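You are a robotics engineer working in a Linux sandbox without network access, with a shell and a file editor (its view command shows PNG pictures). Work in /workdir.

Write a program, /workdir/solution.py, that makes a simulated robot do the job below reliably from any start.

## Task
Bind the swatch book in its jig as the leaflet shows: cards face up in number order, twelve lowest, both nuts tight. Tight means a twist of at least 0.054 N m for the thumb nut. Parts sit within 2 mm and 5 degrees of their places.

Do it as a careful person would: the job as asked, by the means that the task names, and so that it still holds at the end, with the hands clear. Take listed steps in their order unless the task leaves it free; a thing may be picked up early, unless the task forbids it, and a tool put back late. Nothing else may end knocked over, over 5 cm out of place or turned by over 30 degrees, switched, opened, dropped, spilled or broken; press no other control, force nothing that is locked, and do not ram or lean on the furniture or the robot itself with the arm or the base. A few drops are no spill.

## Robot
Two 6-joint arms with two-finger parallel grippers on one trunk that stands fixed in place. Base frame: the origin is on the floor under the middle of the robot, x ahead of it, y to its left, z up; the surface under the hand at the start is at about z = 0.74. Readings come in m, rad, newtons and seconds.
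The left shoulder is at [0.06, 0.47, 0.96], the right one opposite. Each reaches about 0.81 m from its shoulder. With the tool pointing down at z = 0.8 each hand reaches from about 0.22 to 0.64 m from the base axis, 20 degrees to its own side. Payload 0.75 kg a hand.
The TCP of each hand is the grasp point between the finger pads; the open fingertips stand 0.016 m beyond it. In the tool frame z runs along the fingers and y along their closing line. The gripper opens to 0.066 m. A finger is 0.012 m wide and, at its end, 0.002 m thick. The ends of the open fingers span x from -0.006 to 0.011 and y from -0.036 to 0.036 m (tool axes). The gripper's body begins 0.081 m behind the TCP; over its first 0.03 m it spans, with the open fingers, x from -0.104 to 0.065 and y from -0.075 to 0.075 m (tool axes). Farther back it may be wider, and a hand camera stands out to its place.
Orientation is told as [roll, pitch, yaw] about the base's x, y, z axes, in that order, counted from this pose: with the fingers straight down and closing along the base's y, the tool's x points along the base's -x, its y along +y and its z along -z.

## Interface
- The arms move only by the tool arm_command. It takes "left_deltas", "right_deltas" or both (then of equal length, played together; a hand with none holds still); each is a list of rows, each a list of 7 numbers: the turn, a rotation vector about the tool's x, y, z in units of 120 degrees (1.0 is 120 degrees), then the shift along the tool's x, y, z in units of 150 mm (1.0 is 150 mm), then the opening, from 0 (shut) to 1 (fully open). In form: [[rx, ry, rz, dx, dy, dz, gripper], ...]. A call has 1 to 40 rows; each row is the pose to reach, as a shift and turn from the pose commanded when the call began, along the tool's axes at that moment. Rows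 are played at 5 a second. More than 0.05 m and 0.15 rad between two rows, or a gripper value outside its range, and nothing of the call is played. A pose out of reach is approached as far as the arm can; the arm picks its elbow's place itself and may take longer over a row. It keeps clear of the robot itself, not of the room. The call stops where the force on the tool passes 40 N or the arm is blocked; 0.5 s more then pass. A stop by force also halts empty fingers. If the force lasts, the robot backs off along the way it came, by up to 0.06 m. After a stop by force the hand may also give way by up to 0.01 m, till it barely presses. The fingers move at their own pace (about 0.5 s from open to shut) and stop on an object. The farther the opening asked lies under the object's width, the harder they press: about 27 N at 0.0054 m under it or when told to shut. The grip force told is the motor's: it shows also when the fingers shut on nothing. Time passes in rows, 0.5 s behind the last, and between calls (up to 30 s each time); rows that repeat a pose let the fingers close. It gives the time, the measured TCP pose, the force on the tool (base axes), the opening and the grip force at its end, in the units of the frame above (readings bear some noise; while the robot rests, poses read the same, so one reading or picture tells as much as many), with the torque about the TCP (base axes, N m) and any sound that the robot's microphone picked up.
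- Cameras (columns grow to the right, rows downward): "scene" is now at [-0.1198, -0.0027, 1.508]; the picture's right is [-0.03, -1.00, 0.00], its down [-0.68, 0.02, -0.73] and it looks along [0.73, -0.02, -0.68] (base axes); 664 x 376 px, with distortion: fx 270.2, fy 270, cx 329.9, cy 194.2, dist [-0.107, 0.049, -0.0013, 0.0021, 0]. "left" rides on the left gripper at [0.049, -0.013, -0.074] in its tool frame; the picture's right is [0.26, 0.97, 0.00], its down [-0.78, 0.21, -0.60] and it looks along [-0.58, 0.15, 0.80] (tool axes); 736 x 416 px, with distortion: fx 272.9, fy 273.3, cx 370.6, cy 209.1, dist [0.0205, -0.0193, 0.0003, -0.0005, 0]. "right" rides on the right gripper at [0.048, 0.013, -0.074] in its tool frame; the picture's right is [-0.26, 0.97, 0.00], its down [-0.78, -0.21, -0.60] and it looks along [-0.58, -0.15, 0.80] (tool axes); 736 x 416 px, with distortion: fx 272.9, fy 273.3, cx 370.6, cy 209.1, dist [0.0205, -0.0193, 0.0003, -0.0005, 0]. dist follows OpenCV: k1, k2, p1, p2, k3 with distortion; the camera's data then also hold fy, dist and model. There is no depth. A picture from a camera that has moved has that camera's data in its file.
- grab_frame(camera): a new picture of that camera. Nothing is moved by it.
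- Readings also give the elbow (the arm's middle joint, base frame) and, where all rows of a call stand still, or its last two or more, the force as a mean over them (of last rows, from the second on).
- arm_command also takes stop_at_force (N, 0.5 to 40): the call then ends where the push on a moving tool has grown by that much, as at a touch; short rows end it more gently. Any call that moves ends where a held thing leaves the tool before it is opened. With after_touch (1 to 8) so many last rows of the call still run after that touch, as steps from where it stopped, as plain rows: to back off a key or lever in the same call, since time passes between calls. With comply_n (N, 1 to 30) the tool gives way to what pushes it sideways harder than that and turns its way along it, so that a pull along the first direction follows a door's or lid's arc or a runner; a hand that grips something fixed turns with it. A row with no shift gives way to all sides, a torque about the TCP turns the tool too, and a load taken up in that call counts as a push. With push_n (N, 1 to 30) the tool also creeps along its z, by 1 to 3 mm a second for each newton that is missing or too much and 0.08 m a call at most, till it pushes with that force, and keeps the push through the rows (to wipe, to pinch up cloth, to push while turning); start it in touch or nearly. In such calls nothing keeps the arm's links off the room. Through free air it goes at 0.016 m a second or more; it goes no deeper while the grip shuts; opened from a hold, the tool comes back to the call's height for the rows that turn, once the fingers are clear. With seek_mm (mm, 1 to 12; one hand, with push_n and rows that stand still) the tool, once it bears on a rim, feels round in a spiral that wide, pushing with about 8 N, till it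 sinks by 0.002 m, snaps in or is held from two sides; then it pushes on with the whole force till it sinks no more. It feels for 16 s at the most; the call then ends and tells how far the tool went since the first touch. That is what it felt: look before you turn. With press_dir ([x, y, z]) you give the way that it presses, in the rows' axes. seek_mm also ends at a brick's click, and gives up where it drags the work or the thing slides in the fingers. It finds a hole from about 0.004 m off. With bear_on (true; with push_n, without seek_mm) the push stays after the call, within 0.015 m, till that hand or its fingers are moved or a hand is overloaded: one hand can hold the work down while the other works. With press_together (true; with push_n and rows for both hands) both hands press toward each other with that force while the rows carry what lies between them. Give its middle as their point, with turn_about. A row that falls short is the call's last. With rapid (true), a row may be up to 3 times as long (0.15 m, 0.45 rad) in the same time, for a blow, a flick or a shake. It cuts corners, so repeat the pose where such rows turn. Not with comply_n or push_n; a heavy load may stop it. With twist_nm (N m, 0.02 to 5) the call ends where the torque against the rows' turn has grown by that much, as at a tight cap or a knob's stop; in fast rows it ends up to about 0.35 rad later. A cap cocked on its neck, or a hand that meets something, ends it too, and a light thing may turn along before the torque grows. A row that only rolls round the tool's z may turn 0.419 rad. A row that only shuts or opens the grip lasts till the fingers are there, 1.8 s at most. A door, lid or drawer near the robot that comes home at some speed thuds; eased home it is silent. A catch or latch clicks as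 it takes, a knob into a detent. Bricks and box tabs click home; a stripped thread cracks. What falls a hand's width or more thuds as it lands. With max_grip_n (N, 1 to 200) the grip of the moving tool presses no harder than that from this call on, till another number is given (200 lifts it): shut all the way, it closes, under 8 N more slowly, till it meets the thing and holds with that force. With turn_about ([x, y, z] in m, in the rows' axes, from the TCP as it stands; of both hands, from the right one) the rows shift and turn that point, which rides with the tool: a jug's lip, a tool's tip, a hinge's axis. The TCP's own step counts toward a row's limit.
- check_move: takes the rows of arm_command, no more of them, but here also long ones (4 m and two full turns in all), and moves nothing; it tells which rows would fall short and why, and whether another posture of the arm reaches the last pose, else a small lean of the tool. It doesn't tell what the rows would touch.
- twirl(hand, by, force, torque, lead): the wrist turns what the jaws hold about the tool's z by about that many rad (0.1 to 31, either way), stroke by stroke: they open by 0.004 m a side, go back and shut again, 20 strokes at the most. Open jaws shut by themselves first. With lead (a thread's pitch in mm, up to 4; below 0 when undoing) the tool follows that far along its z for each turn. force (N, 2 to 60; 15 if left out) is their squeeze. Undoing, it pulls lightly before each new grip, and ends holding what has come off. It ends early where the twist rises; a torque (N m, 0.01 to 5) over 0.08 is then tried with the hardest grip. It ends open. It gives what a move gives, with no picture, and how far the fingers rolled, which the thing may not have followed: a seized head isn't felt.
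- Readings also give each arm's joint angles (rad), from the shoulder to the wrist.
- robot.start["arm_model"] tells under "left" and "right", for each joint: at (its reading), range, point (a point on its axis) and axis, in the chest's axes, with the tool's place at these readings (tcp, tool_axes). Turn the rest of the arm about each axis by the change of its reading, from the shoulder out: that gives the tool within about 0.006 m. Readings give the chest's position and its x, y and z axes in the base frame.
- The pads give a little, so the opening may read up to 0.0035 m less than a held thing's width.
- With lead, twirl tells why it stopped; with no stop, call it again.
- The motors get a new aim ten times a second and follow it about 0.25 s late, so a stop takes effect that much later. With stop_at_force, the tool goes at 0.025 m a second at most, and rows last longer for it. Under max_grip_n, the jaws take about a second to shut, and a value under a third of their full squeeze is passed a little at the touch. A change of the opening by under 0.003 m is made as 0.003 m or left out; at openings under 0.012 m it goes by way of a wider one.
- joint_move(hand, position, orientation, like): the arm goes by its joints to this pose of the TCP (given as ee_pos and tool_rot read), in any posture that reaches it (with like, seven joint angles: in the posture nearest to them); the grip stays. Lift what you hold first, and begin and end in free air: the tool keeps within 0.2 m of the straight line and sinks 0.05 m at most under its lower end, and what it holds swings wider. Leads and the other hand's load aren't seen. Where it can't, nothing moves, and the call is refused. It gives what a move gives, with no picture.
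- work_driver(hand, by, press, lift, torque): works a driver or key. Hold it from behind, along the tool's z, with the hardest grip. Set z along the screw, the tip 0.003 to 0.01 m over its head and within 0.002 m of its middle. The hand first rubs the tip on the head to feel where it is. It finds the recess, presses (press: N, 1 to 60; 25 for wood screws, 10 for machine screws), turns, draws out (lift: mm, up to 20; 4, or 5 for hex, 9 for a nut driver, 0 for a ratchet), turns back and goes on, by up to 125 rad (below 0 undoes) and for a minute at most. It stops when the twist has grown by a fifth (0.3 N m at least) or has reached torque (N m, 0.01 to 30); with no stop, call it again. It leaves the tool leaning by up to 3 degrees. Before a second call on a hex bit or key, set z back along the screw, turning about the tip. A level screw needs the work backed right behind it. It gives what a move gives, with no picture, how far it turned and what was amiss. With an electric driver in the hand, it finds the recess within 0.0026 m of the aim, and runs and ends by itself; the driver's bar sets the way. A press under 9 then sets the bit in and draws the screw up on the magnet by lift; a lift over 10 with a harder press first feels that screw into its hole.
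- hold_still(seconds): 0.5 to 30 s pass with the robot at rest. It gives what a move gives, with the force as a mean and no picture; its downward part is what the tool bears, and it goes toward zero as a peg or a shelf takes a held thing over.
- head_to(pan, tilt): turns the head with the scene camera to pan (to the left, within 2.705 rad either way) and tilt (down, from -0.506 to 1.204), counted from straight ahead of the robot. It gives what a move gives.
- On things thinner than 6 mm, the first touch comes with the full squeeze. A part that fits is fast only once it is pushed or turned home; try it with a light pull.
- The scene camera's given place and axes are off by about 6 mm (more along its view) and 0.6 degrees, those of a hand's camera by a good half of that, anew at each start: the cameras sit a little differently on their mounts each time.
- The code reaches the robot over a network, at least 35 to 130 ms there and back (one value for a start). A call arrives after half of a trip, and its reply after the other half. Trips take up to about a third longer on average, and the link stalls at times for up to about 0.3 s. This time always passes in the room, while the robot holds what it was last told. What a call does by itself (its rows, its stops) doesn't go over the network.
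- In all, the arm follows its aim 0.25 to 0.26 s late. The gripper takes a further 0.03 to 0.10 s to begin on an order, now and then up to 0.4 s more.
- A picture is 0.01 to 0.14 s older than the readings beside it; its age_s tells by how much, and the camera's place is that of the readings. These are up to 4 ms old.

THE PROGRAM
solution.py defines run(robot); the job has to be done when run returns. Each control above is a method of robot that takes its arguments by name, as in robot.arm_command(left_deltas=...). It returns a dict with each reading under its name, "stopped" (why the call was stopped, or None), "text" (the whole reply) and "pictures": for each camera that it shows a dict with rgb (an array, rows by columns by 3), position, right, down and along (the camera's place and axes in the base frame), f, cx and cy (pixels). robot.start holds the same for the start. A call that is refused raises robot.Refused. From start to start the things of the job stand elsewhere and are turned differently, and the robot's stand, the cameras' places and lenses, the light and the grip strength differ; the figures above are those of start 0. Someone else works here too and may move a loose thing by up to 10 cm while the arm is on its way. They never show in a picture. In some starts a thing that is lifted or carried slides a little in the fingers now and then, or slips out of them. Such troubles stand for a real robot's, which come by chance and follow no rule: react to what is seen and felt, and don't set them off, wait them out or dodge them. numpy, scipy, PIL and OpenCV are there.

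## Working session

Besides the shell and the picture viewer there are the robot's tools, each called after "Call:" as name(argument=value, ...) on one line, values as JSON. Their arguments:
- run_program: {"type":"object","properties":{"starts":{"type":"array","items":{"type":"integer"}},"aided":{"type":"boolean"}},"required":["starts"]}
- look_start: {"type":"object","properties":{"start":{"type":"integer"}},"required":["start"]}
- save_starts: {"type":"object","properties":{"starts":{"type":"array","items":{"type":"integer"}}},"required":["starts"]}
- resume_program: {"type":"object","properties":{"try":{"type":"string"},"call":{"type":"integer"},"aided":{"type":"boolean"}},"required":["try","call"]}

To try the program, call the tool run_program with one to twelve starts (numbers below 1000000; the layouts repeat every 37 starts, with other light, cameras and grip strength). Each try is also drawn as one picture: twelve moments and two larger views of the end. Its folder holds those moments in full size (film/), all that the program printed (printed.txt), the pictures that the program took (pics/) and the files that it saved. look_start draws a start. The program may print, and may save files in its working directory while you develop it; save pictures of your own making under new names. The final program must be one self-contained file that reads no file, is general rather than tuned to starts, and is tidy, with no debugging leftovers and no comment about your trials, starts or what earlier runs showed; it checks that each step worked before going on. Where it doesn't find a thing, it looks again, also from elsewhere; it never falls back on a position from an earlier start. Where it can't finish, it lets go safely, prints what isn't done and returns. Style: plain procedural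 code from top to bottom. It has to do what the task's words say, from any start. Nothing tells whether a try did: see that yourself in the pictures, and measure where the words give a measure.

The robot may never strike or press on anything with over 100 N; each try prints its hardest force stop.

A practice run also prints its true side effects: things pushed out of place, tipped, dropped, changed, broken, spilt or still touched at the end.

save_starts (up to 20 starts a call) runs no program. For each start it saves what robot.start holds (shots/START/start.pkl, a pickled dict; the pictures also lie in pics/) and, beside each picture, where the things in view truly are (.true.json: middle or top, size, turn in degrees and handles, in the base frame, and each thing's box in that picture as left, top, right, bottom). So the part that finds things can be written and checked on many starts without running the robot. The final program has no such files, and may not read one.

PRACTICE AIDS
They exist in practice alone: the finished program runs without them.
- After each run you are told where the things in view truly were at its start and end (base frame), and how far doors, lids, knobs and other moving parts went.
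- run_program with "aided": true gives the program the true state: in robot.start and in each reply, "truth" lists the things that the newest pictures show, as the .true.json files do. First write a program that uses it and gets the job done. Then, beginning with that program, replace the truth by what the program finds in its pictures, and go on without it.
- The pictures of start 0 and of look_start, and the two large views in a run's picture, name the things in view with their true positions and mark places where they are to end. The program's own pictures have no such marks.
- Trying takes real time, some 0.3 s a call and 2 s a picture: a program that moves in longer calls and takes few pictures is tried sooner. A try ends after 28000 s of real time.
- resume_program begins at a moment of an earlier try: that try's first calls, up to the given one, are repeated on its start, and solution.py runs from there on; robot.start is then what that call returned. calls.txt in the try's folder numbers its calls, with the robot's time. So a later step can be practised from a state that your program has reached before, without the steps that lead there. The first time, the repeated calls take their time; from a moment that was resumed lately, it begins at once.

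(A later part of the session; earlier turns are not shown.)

View /workdir/pics/m.png

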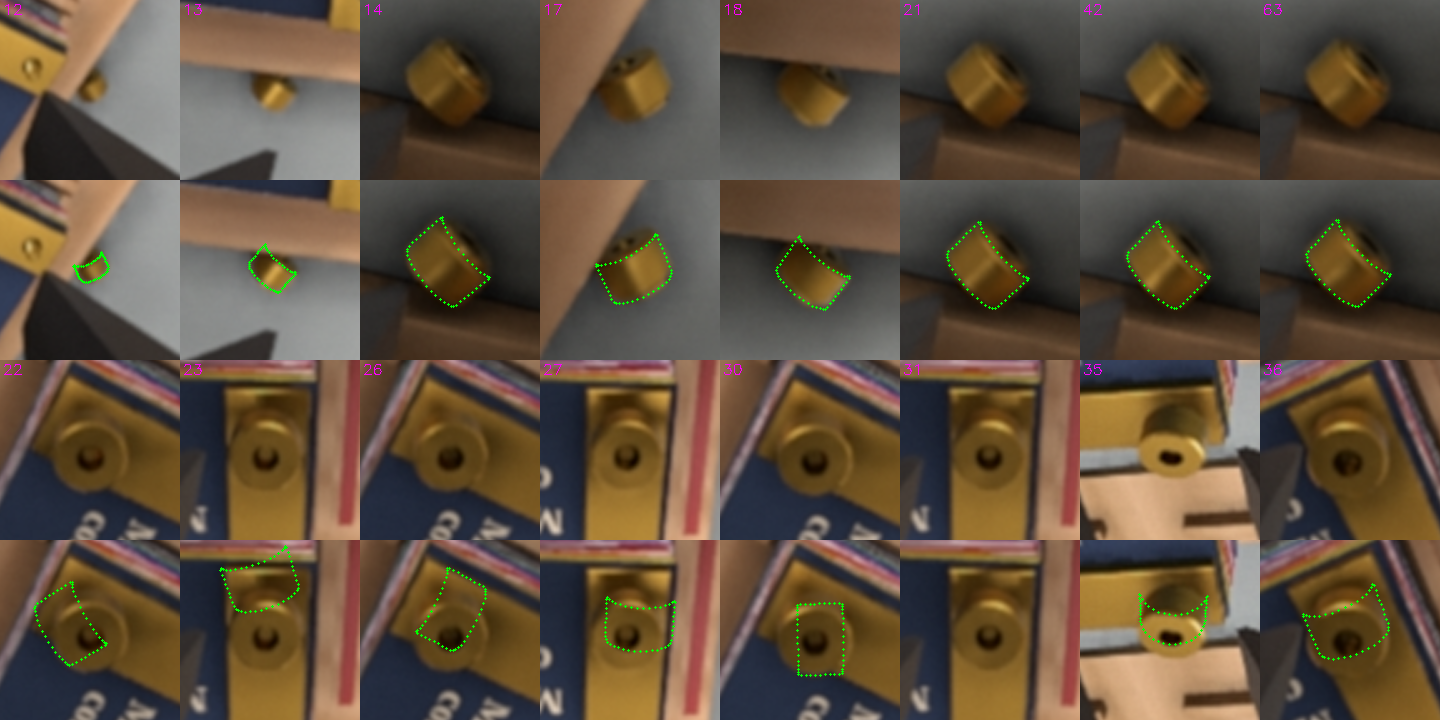

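```bash
cd /workdir; python show.py 032_start72 2 0.9 24 25; cp pics/m.png pics/a.png; python show.py 032_start45 2 0.9 61 62 65 66; python - <<'E'
import cv2,numpy as np
cv2.imwrite('/workdir/pics/m.png',np.vstack([cv2.imread('/workdir/pics/a.png'),cv2.imread('/workdir/pics/m.png')]))
E
sed -n 1,58p src/c_vision.py; cat src/e_survey.py
```

```text
# ---------------------------------------------------------------- pictures

CONTRAST = 0.04                                 # a channel's change per pixel that counts as a clear edge

# One finger in the tool frame, y counted from its inner face: three straight edges and the corners of its hull.
FINGER_EDGES = np.array([[[8.9, 3.5, 13.1], [14.3, 14.2, -12.8]], [[0.0, -0.1, 15.4], [6.0, -0.1, 15.4]],
                         [[-17.4, 4.3, -30.0], [-2.9, 0.3, 10.5]]]) * MM
FINGER_HULLS = [np.array([[8.3, 2.3, 16], [8.3, 0, 16], [-1, 0, 16], [22, 31, -53], [-27, 0, -62], [22, 0, -53]]) * MM,
                np.array([[25, 0, -45], [30, 0, -53], [26, 28, -45], [31, 28, -53], [0, 36, -75], [-27, 0, -62],
                          [5, 0, -80]]) * MM]


def make_view(picture, T):
    rgb = picture["rgb"].astype(np.float32)
    return Record(lens=picture, T=T, rgb=rgb, free=np.ones(rgb.shape[:2], np.uint8), channels={})


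def hand_view(arm):
    """A picture from the hand's camera, with the fingers masked out."""
    view = make_view(arm.robot.grab_frame(camera=arm.side)["pictures"][arm.side], arm.T @ arm.mount)
    view.arm, view.q, view.tool, view.opening = arm, arm.q, arm.T, arm.opening
    for hull, side in itertools.product(FINGER_HULLS, (1, -1)):
        mask_out(view, apply(arm.T, (hull + (0, arm.opening / 2, 0)) * (1, side, 1)), 4)
    return view


def project(view, points):
    """Pixels of points in the base frame."""
    p = (points - view.T[:3, 3]) @ view.T[:3, :3]
    x, y = (p[..., k] / np.maximum(p[..., 2], 1e-3) for k in (0, 1))
    lens = view.lens
    k1, k2, p1, p2, k3 = lens["dist"]
    r = np.minimum(x * x + y * y, 3.0)
    radial = 1 + r * (k1 + r * (k2 + r * k3))
    xc, yc = np.clip(x, -2, 2), np.clip(y, -2, 2)
    u = lens["cx"] + lens["f"] * (x * radial + 2 * p1 * xc * yc + p2 * (r + 2 * xc * xc))
    v = lens["cy"] + lens["fy"] * (y * radial + 2 * p2 * xc * yc + p1 * (r + 2 * yc * yc))
    return np.clip(np.stack([u, v], -1), -2e4, 2e4)


def sample(image, pixels):
    """Values of an image at a two-dimensional array of pixels; zero outside it."""
    return cv2.remap(image, pixels.astype(np.float32), None, cv2.INTER_LINEAR)


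def mask_out(view, corners, margin):
    """Mark the convex body with these corners as hiding what is behind it."""
    points = np.concatenate([a + np.linspace(0, 1, 8)[:, None] * (b - a) for a, b in itertools.combinations(corners, 2)])
    points = points[(points - view.T[:3, 3]) @ view.T[:3, 2] > 5 * MM]
    if len(points):
        hull = cv2.convexHull(project(view, points).round().astype(np.int32))
        cv2.fillConvexPoly(view.free, hull, 0)
        cv2.polylines(view.free, [hull], True, 0, 2 * margin)


def channel(view, name):
    """The picture in colour, or as one number a pixel in which a material stands out as high."""
    if name not in view.channels:
# ---------------------------------------------------------------- survey: the cards' places and the arms' errors

# The swatch of cards 1 to 12 as the leaflet shows it, as a share of the card's white.
SWATCH_COLOURS = np.array([[1.0, 1.0, 0.39], [0.92, 0.73, 0.29], [1.0, 0.57, 0.29], [0.97, 0.26, 0.28],
                           [1.0, 0.66, 0.79], [0.62, 0.34, 0.78], [0.22, 0.32, 0.83], [0.31, 0.86, 0.88],
                           [0.37, 0.67, 0.29], [0.63, 0.35, 0.25], [0.76, 0.78, 0.83], [0.3, 0.29, 0.31]])
ERROR_SIZES = np.r_[[6 * MM] * 3, [0.6 * DEG] * 3, [1.5 * DEG] * 6, [4 * MM] * 3, [0.25 * DEG] * 3]


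def view_pose(arm, point, yaw, distance, lean=(0, 0, 0)):
    """A pose from which the hand's camera sees a point clear of the fingers."""
    R = turn(lean) @ turn(UP * yaw) @ FINGERS_DOWN
    return leant_into_reach(arm, pose(point - R @ (0.049 - 0.36 * distance, 0, distance - 0.074), R), np.asarray(point))


def swatch_colour(view, T):
    """A card's swatch as a share of its white; None if too little of it is in sight."""
    swatch, face = patch(view, "colour", T, np.array([-12, 36, -20, 10]) * MM), patch(view, "colour", T, rectangle(15, 0, 70, 53))
    return np.median(swatch, 0) / np.percentile(face, 85, axis=0) if len(swatch) > 100 else None


def colour_miss(colour, swatch):
    """How far a colour is from a swatch, whatever the exposure has done to its depth."""
    return norm(colour - swatch ** np.linspace(0.9, 2.6, 18)[:, None], axis=1).min()


def sighting(view, fit, floor, **more):
    """A fitted pose in the camera's frame, with the matrix that turns a miss in its own axes into standard errors."""
    axes = np.kron(np.eye(2), fit.T[:3, :3])
    spread = axes.T @ inv(fit.information + np.eye(6)) @ axes + np.diag(np.repeat(floor, 3) ** 2)
    return Record(T=inv(view.T) @ fit.T, scale=np.linalg.cholesky(inv(spread)).T, **more)


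def sight_fingers(arm):
    view = make_view(hand_view(arm).lens, arm.nominal_mount)
    fits = [fit_edges([view], finger_shape(arm.opening), pose(np.array(shift) * MM), [4 * MM] * 3 + [0.25 * DEG] * 3, True)
            for shift in ((0, 0, 0), (4, 0, 2), (-4, 0, -2), (0, 4, 0), (0, -4, 0))]
    fit = max(fits, key=lambda fit: fit.support)
    if fit.support < 0.6:
        raise Trouble(f"the {arm.side} camera does not show its fingers")
    arm.fingers, arm.sightings = sighting(view, fit, (0.05 * MM, 0.1 * DEG)), []
    set_errors(arm, np.r_[np.zeros(12), difference(inv(arm.fingers.T), arm.nominal_mount)])


def sight_cards(view, cards):
    """Add the cards in a view to the arm's sightings, and those not seen before to the list of cards."""
    for guess in find_pattern(view, CARD, "white", (*view.T[:2, 3], ON_RAILS), 0.4)[:18]:
        fit = fit_edges([view], CARD, guess, [10 * MM] * 3 + [5 * DEG] * 3)
        colour, ray = swatch_colour(view, fit.T), view.T[:3, 3] - fit.T[:3, 3]
        if fit.support < 0.8 or fit.seen < 0.6 or colour is None or norm(ray) > 0.5 or unit(ray)[2] < 0.5:
            continue
        costs = [norm(card.T[:2, 3] - fit.T[:2, 3]) / 0.1 + norm(card.colours[0] - colour) / 0.5 for card in cards]
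        if min(costs, default=1) >= 1:
            cards.append(Record(T=level_pose(*fit.T[:2, 3], ON_RAILS, yaw_of(fit.T)), colours=[]))
            costs.append(0)
        cards[np.argmin(costs)].colours.append(colour)
        view.arm.sightings.append(sighting(view, fit, (0.2 * MM, 0.1 * DEG), q=tuple(view.q), card=np.argmin(costs)))


def calibrate(arms, cards):
    """Find the arms' errors and the cards' places that explain all sightings.  Gives the typical misfit."""
    def miss(seen, T):
        D = inv(seen.T) @ T
        error = seen.scale @ np.r_[D[:3, 3], cv2.Rodrigues(D[:3, :3])[0][:, 0]]
        return error / (1 + error @ error / 30) ** 0.25

    def misses(unknowns):
        result = []
        for card, (x, y, yaw) in zip(cards, unknowns[18 * len(arms):].reshape(-1, 3)):
            card.T = level_pose(x, y, ON_RAILS, yaw)
        for arm, errors in zip(arms, unknowns[:18 * len(arms)].reshape(-1, 18)):
            set_errors(arm, errors)
            cameras = {q: inv(true_pose(arm, q) @ arm.mount) for q in {seen.q for seen in arm.sightings}}
            result += [errors / ERROR_SIZES, miss(arm.fingers, inv(arm.mount))]
            result += [miss(seen, cameras[seen.q] @ cards[seen.card].T) for seen in arm.sightings]
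        return np.concatenate(result)

    first = np.concatenate([arm.errors for arm in arms] + [(*card.T[:2, 3], yaw_of(card.T)) for card in cards])
    misfit = misses(least_squares(misses, first, x_scale=0.01, ftol=1e-3, max_nfev=12).x)
    for arm in arms:
        take_reading(arm, arm.reply)
    return np.sqrt(np.mean(misfit ** 2))


def survey(arms):
    """Look at the cards from many postures.  Gives their poses by number and leaves the arms calibrated."""
    cards = []
    for arm in arms:
        park(arm)
        sight_fingers(arm)
    for arm in arms:
        side = np.sign(arm.shoulder[1])
        for x, y in ((0.38, 0.3), (0.28, 0.2), (0.46, 0.15)):
            move(arm, view_pose(arm, (x, side * y, ON_RAILS), np.pi, 0.32))
            sight_cards(hand_view(arm), cards)
            calibrate(arms, cards)
        if not cards:
            raise Trouble("no cards are in sight")
        places = np.array([card.T[:3, 3] for card in cards])
        middle = places[np.argsort(-side * places[:, 1])[:4]].mean(0)
        for x, y, yaw, distance, lean in ((-.04, -.12, 90, .22, (0, 0)), (.02, -.06, 90, .17, (20, 0)),
                                          (-.06, .0, 90, .16, (-20, 10)), (.0, .0, 135, .25, (0, -25)),
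                                          (-.06, .0, 180, .15, (0, 15)), (.0, -.04, 235, .2, (15, -10)),
                                          (-.04, -.08, 270, .17, (-15, 0))):
            move(arm, view_pose(arm, middle + (x, side * y, 0), yaw * DEG, distance, np.r_[lean, 0] * DEG))
            sight_cards(hand_view(arm), cards)
        if calibrate(arms, cards) > 2.0:
            raise Trouble(f"the {arm.side} arm's pictures do not agree with its readings")
        park(arm)
    colours = np.array([np.median(card.colours, 0) for card in cards])
    found, numbers = linear_sum_assignment(norm(colours[:, None] - SWATCH_COLOURS, axis=2))
    return {number + 1: cards[k].T for k, number in zip(found, numbers)}
```

View /workdir/pics/m.png

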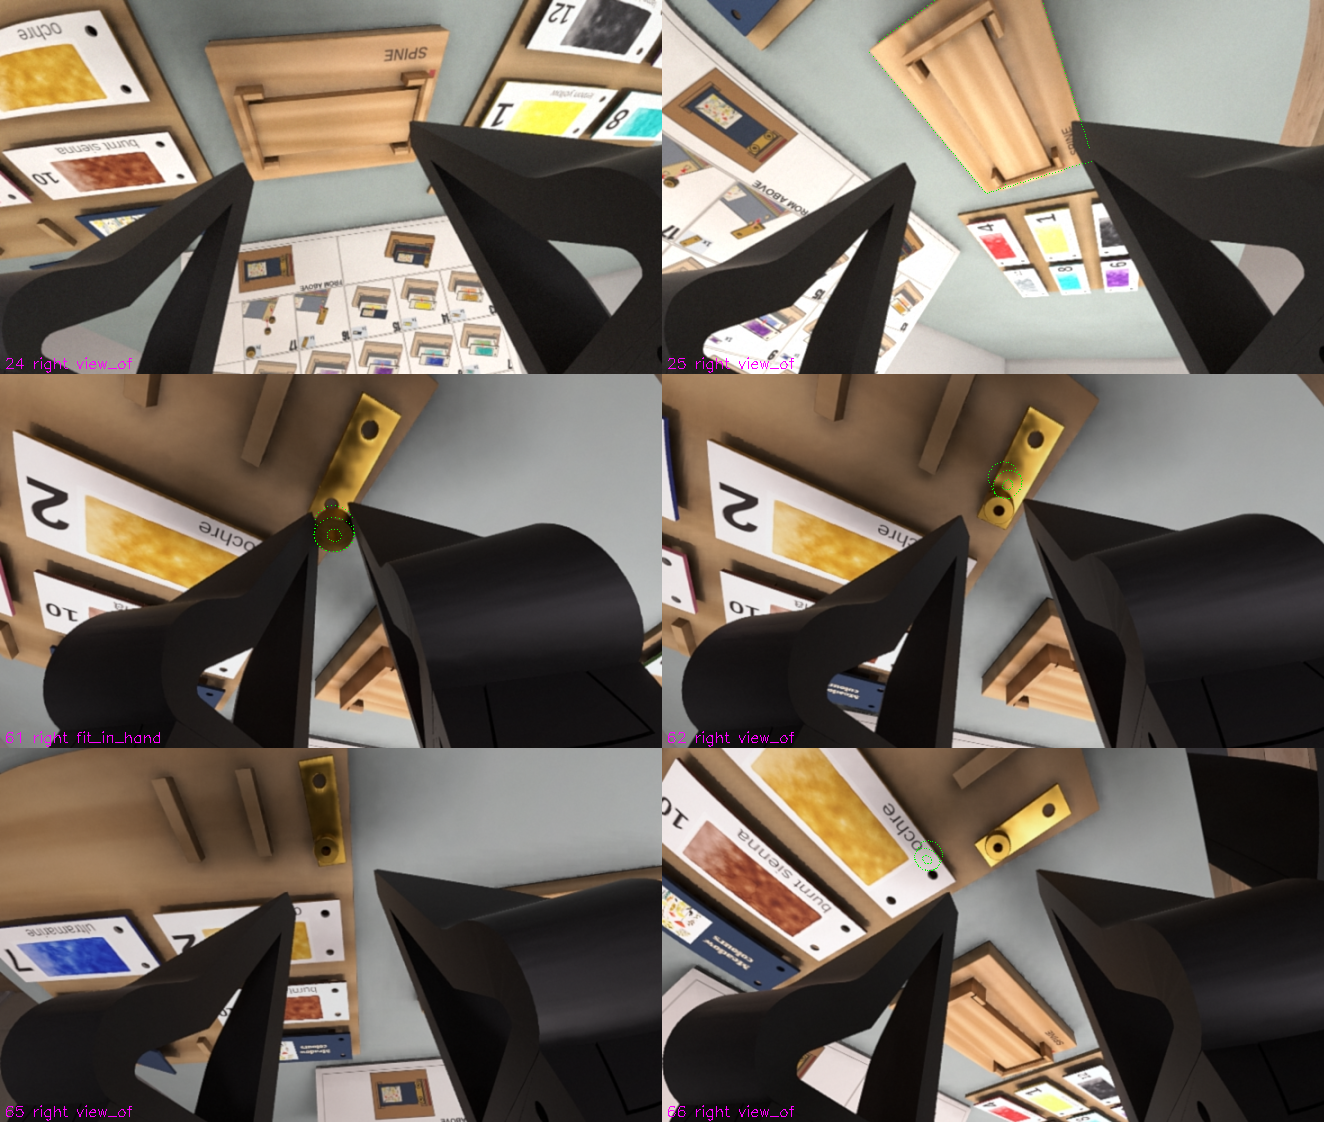

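```bash
cd /workdir; ls; wc -l src/*.py
```

```text
__pycache__
an1.py
an2.py
an3.py
an4.py
an5.py
an6.py
an7.py
an8.py
book.py
boxfit.py
build.sh
col.pkl
dev.py
dry.py
dry2.py
e1.py
e2.py
e3.py
e4.py
e5.py
ed.py
fing.pkl
fing.py
j1.py
l.sh
lay.py
lg.sh
ly.py
ly2.py
ly3.py
main_dev.py
main_log.py
mont.py
nd.py
nz.py
off.py
pics
reach.py
rect.py
res.sh
runs
shots
show.py
solution.py
src
src_v1
src_v2
start0
t1.py
t10.py
t11.py
t12.py
t13.py
t14.py
t15.py
t2.py
t3.py
t4.py
t5.py
t6.py
t7.py
t8.py
t9.py
tab.py
tr.sh
vis.py
   99 src/a_head.py
  283 src/b_arm.py
  210 src/c_vision.py
  197 src/d_shapes.py
  114 src/e_survey.py
  208 src/f_find.py
  154 src/g_plan.py
  172 src/h_hand.py
  292 src/i_book.py
  216 src/j_job.py
 1945 total
```

```bash
cd /workdir; cat src/a_head.py src/b_arm.py
```

```text
"""Bind the swatch book in its jig: back cover, cards 12 to 1, front cover, spine bar, two thumb nuts.

Lengths are in metres and poses are 4 x 4 matrices in the base frame.  A flat part's frame lies in the
middle of its upper face, with x toward the spine and z up.
"""
import contextlib
import itertools
from types import SimpleNamespace

import cv2
import numpy as np
from scipy.linalg import block_diag
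from scipy.optimize import least_squares, linear_sum_assignment
from scipy.spatial.transform import Rotation

MM = 0.001
DEG = np.pi / 180
UP = np.array([0.0, 0.0, 1.0])
TABLE = 0.74


class Record(SimpleNamespace):
    """Named values; two records are equal only if they are the same."""
    __eq__, __ne__, __hash__ = object.__eq__, object.__ne__, object.__hash__


class Trouble(Exception):
    """A step cannot be finished."""


class Moved(Trouble):
    """A thing was found, but not quite where the plan has it."""


# ---------------------------------------------------------------- geometry

inv = np.linalg.inv
norm = np.linalg.norm


def turn(vector):
    return cv2.Rodrigues(np.asarray(vector, float))[0]


def turn_vector(R):
    return Rotation.from_matrix(R).as_rotvec()


def pose(place=(0, 0, 0), R=np.eye(3)):
    T = np.eye(4)
    T[:3, :3], T[:3, 3] = R, place
    return T


def level_pose(x, y, z, yaw):
    return pose((x, y, z), turn(UP * yaw))


def shifted(T, x=0.0, y=0.0, z=0.0):
    """T moved along the base's axes."""
    return pose(T[:3, 3] + (x, y, z), T[:3, :3])


def nudged(T, step):
    """T moved by step[:3] and turned about its own origin by step[3:], both in the base's axes."""
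    return pose(T[:3, 3] + step[:3], turn(step[3:6]) @ T[:3, :3])


def difference(A, B):
    """The step that nudges B into A."""
    return np.r_[A[:3, 3] - B[:3, 3], turn_vector(A[:3, :3] @ B[:3, :3].T)]


def apply(T, points):
    return np.asarray(points, float) @ T[:3, :3].T + T[:3, 3]


def unit(v):
    return v / np.maximum(norm(v, axis=-1, keepdims=True), 1e-12)


def wrap(angle):
    return (angle + np.pi) % (2 * np.pi) - np.pi


def yaw_of(T):
    return np.arctan2(T[1, 0], T[0, 0])


def tilt_of(T):
    return np.arccos(np.clip(abs(T[2, 2]), 0, 1))


def turn_onto(a, b):
    """The shortest turn that takes direction a to direction b, as a vector."""
    axis = np.cross(a, b)
    return unit(axis) * np.arctan2(norm(axis), a @ b)


# ---------------------------------------------------------------- the arms

JOINTS = [0, 1, 3, 4, 5, 6]                     # the third of the seven readings is no joint
FINGERS_DOWN = np.diag([1.0, -1.0, -1.0])       # tool axes at yaw 0
WRIST = 0.2                                     # from the wrist's centre to the TCP
REACH = 0.592                                   # from the shoulder to the wrist's centre, elbow still bent
FULL_OPENING = 0.066
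TIP = np.array([3.5, 0.0, 15.5]) * MM           # middle between the fingertips, tool frame
NUT_AXIS = np.array([2.5, 0.0, 15.5]) * MM      # where the axis of a held nut passes between them
FREE_AIR = TABLE + 0.1                          # over the posts and nuts of the book in its jig


def read_pose(reply, side):
    R = Rotation.from_euler("xyz", reply[side + "_tool_rot"]).as_matrix() @ np.diag([-1.0, 1.0, -1.0])
    return pose(reply[side + "_ee_pos"], R)


def camera_pose(picture):
    axes = np.stack([picture["right"], picture["down"], picture["along"]], 1)
    return pose(picture["position"], Rotation.from_matrix(axes).as_matrix())


def make_arm(robot, side):
    start = robot.start
    model, chest = start["arm_model"][side], np.array(start["chest position"])
    arm = Record(robot=robot, side=side, home=np.array(model["at"])[JOINTS],
                 limits=np.array(model["range"])[JOINTS], points=np.array(model["point"])[JOINTS] + chest,
                 axes=unit(np.array(model["axis"])[JOINTS]),
                 tool=pose(model["tcp"] + chest, Rotation.from_matrix(np.array(model["tool_axes"]).T).as_matrix()),
                 aim=read_pose(start, side), grip=FULL_OPENING, held=None, in_hand=None, adrift=False)
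    arm.shoulder = arm.points[1]
    arm.nominal_mount = inv(arm.aim) @ camera_pose(start["pictures"][side])
    set_errors(arm, np.zeros(18))
    # A joint rests at its aim minus bias, and short of that by slack; both are learnt on the way.
    arm.bias, arm.slack = np.array([[0, -0.4, 0.3, 0, -0.2, 0], [0.3, 0.7, 0.55, 0.2, 0.25, 0.3]]) * DEG
    take_reading(arm, start)
    return arm


def set_errors(arm, errors):
    """Take on 18 corrections: of the arm's footing, of its joints' zeros and of its camera's mount."""
    arm.footing = nudged(pose(arm.shoulder), errors[:6]) @ pose(-arm.shoulder)
    arm.errors, arm.zeros = errors, errors[6:12]
    arm.mount = nudged(arm.nominal_mount, errors[12:])


def forward(arm, q):
    """The tool's pose at joint angles q, and the Jacobian there."""
    T, axes, points = np.eye(4), np.empty((6, 3)), np.empty((6, 3))
    for k in range(6):
        axes[k], points[k] = T[:3, :3] @ arm.axes[k], T[:3, :3] @ arm.points[k] + T[:3, 3]
        R = turn(arm.axes[k] * (q[k] - arm.home[k]))
        T = T @ pose(arm.points[k] - R @ arm.points[k], R)
    T = T @ arm.tool
    return T, np.vstack([np.cross(axes, T[:3, 3] - points).T, axes.T])


def inverse(arm, T, q, zeros=0.0):
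    """The joint angles near q that give pose T, or come closest to it."""
    for _ in range(25):
        now, J = forward(arm, q + zeros)
        miss = difference(T, now)
        if np.abs(miss).max() < 1e-5:
            break
        step = np.linalg.solve(J.T @ J + 1e-6 * np.eye(6), J.T @ miss)
        q = np.clip(q + step / max(1.0, np.abs(step).max() / 0.4), *arm.limits.T + [[0.012], [-0.012]])
    return q


def true_pose(arm, q):
    return arm.footing @ forward(arm, q + arm.zeros)[0]


def joints_for(arm, T, q):
    return inverse(arm, inv(arm.footing) @ T, q, arm.zeros)


def take_reading(arm, reply):
    arm.q = inverse(arm, read_pose(reply, arm.side), np.array(reply[arm.side + "_joint angles"])[JOINTS])
    arm.T = true_pose(arm, arm.q)
    arm.opening = reply[arm.side + "_opening"]
    arm.reply = reply


def wrist_centre(T):
    return T[:3, 3] - WRIST * T[:3, 2]


def stretch(arm, T):
    return norm(wrist_centre(T) - arm.shoulder)


def hand_pose(tips, yaw, lean=(0, 0, 0)):
    """The pose with the fingertips at a point, the camera on the side of yaw, then leant by a turn vector."""
    R = turn(lean) @ turn(UP * yaw) @ FINGERS_DOWN
    return pose(np.asarray(tips) - R @ TIP, R)


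def roll_and_lean(arm, T):
    """A hand pose as the wrist's roll away from its middle position, and the lean."""
    lean = turn_onto(-UP, T[:3, 2])
    return wrap(yaw_of(turn(-lean) @ T[:3, :3]) - facing_yaw(arm, wrist_centre(T))), lean


def facing_yaw(arm, point):
    """The yaw at which the hand has its camera toward its shoulder."""
    return np.arctan2(*(arm.shoulder - point)[1::-1])


def too_near(T):
    """Would the gripper meet the robot's body?"""
    x, _, z = apply(T, (0, 0, -0.09))
    return x < 0.25 and z < TABLE + 0.23


def leant_into_reach(arm, T, pivot):
    """T leant about a point as far as it takes to reach it."""
    axis = np.array([0, 1.0, 0]) if too_near(T) else unit(np.cross(pivot - arm.shoulder, UP))
    for angle in np.arange(0, 56, 2) * DEG:
        leant = pose(pivot, turn(axis * angle)) @ pose(-pivot) @ T
        if stretch(arm, leant) <= REACH - 0.02 and not too_near(leant):
            break
    return leant


def way_between(arm, A, B, step):
    """Poses on a straight way from A to B.  The hand rolls the way round that its wrist allows."""
    (roll_a, lean_a), (roll_b, lean_b) = roll_and_lean(arm, A), roll_and_lean(arm, B)
    yaw_a, yaw_b = (yaw_of(turn(-lean) @ T[:3, :3]) for lean, T in ((lean_a, A), (lean_b, B)))
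    swing = roll_b - roll_a + wrap(yaw_b - yaw_a - roll_b + roll_a)
    tips_a, tips_b = apply(A, TIP), apply(B, TIP)
    count = int(max(norm(tips_b - tips_a) / step, np.hypot(swing, norm(lean_b - lean_a)) / 0.09)) + 1
    return [hand_pose(tips_a + t * (tips_b - tips_a), yaw_a + t * swing, lean_a + t * (lean_b - lean_a))
            for t in np.arange(1, count + 1) / count]


def lose_aim(arm):
    """Estimate the commanded pose after the robot has changed it."""
    arm.aim, arm.adrift = forward(arm, arm.q + arm.bias)[0], True


def renew_aim(arm):
    """In free air, command the aim outright, so that it is known exactly again."""
    angles = Rotation.from_matrix(arm.aim[:3, :3] @ np.diag([-1.0, 1.0, -1.0])).as_euler("xyz")
    with contextlib.suppress(arm.robot.Refused):
        take_reading(arm, arm.robot.joint_move(hand=arm.side, position=arm.aim[:3, 3].tolist(), orientation=angles.tolist(),
                                               like=np.insert(arm.q, 2, 0.0).tolist()))
        arm.adrift = False


def command(arm, aims, **options):
    """Command the aims, one to a row, and tell if all of them were in reach."""
    for first in range(0, len(aims), 40):
        part = aims[first:first + 40]
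        steps = [inv(arm.aim) @ aim for aim in part]
        rows = [[*map(float, np.r_[turn_vector(S[:3, :3]) / (120 * DEG), S[:3, 3] / 0.15]), arm.grip / FULL_OPENING]
                for S in steps]
        try:
            reply = arm.robot.arm_command(**{arm.side + "_deltas": rows}, **options)
        except arm.robot.Refused as refusal:
            raise Trouble(f"the {arm.side} arm refuses a move: {refusal}") from None
        take_reading(arm, reply)
        arm.aim = part[-1]
        if reply["stopped"] or "out of reach" in reply["text"]:
            lose_aim(arm)
            if reply["stopped"]:
                raise Trouble(reply["stopped"].split(";")[0])
            return False
    return True


def play(arm, way):
    """Command a way of joint angles, with rows put between those that are too far apart."""
    aims = [arm.aim]
    for q in way:
        last, step = aims[-1], difference(forward(arm, q)[0], aims[-1])
        count = int(max(norm(step[:3]) / 0.045, norm(step[3:]) / 0.14)) + 1
        aims += [nudged(last, step * k / count) for k in range(1, count + 1)]
    return command(arm, aims[1:])


def joint_way(arm, goals, step):
    """Joint angles along straight ways through the goals."""
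    way, T = [arm.q], arm.T
    for goal in goals:
        for waypoint in way_between(arm, T, goal, step):
            way.append(joints_for(arm, waypoint, way[-1]))
        T = goal
    return way[1:]


def move(arm, *goals, step=0.03):
    """Go briskly through the goals, as far as they are in reach.  The hand ends some millimetres off."""
    play(arm, [q + arm.bias for q in joint_way(arm, goals, step)])


def creep(arm, goal, step=2.5 * MM, free=True):
    """Go slowly to a goal, leading each joint by what friction holds it back.  Moves in free air teach that lead."""
    way = joint_way(arm, [goal], step)
    sense = np.tanh((way[-1] - arm.q) / (0.07 * DEG))
    if not play(arm, [q + arm.bias + arm.slack * sense for q in way]):
        raise Trouble(f"the {arm.side} arm falls short")
    if free:
        lag = np.clip(way[-1] - arm.q, -0.6 * DEG, 0.6 * DEG)
        arm.bias = np.clip(arm.bias + 0.28 * lag, -1.5 * DEG, 1.5 * DEG)
        arm.slack = np.clip(arm.slack + 0.22 * lag * sense, 0.1 * DEG, 1.3 * DEG)


def off_by(goal, T, points=TIP, weights=1.0):
    """How far points of something at T are from where the goal has them."""
    return norm((apply(goal, points) - apply(T, points)) * weights, axis=-1).max()


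def settle(arm, goal, tolerance=1.5 * MM, points=TIP, tries=6):
    """Creep until the readings have the hand at the goal; the height counts for less."""
    for _ in range(tries):
        creep(arm, goal)
        if off_by(goal, arm.T, points, (1, 1, 0.4)) < tolerance:
            return


def lower(arm, goal, step=2.5 * MM):
    """Creep down to a goal at which the hand may touch something, and press a little if it falls short."""
    creep(arm, goal, step, free=False)
    short = arm.T[2, 3] - goal[2, 3]
    if short > 0.7 * MM:
        creep(arm, shifted(goal, z=-min(short, 2.5 * MM)), free=False)


def set_grip(arm, opening, force=200):
    arm.grip = float(np.clip(opening, 0, FULL_OPENING))
    command(arm, [arm.aim], max_grip_n=force)


def wrist_roll(arm):
    """How far the last joint has rolled the hand about its own z."""
    return arm.q[5] * np.sign(arm.axes[5] @ arm.tool[:3, 2])


def roll(arm, angle, about=NUT_AXIS):
    """Roll the hand along its own z about a point, and give the twist that the wrist then holds."""
    count = int(abs(angle) / 0.41) + 1
    command(arm, [arm.aim @ pose(about, turn(UP * angle * k / count)) @ pose(-about) for k in range(1, count + 1)])
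    return -np.dot(arm.reply[arm.side + "_ft_torque"], arm.T[:3, 2])


def roll_back(arm, angle):
    """Roll the empty hand to an angle.  That shakes the other joints to where they truly rest, which teaches their bias."""
    q = arm.q
    move(arm, arm.T)
    roll(arm, angle - wrist_roll(arm))
    arm.bias[:5] = np.clip(arm.bias - 0.8 * (arm.q - q), -1.5 * DEG, 1.5 * DEG)[:5]


def aloft(T):
    """T raised until the fingertips pass over everything."""
    return shifted(T, z=max(0.0, FREE_AIR - apply(T, TIP)[2]))


def park(arm):
    """Draw the hand up and out of the way of the other arm."""
    rest = hand_pose((0.3, arm.shoulder[1], 0.95), np.pi)
    if norm(rest[:3, 3] - arm.T[:3, 3]) > 0.03:
        move(arm, aloft(arm.T), rest, step=0.04)


def travel(job, arm, goal):
    """Bring a hand to a pose, with the other arm parked.  An empty hand goes high; a load goes no higher than it must."""
    for other in job.arms:
        if other is not arm:
            park(other)
    if arm.adrift and not arm.held:
        move(arm, aloft(arm.T))
        renew_aim(arm)
    if arm.held:
        way = [arm.T] + way_between(arm, arm.T, goal, 0.03)
        levels = np.array([T[2, 3] + headroom(job, arm, T, 25 * MM) + 20 * MM for T in way])
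        move(arm, *[shifted(T, z=max(0.0, levels[max(k - 1, 0):k + 2].max() - T[2, 3])) for k, T in enumerate(way)], goal,
             step=0.04)
    else:
        move(arm, aloft(arm.T), aloft(goal), goal)
```

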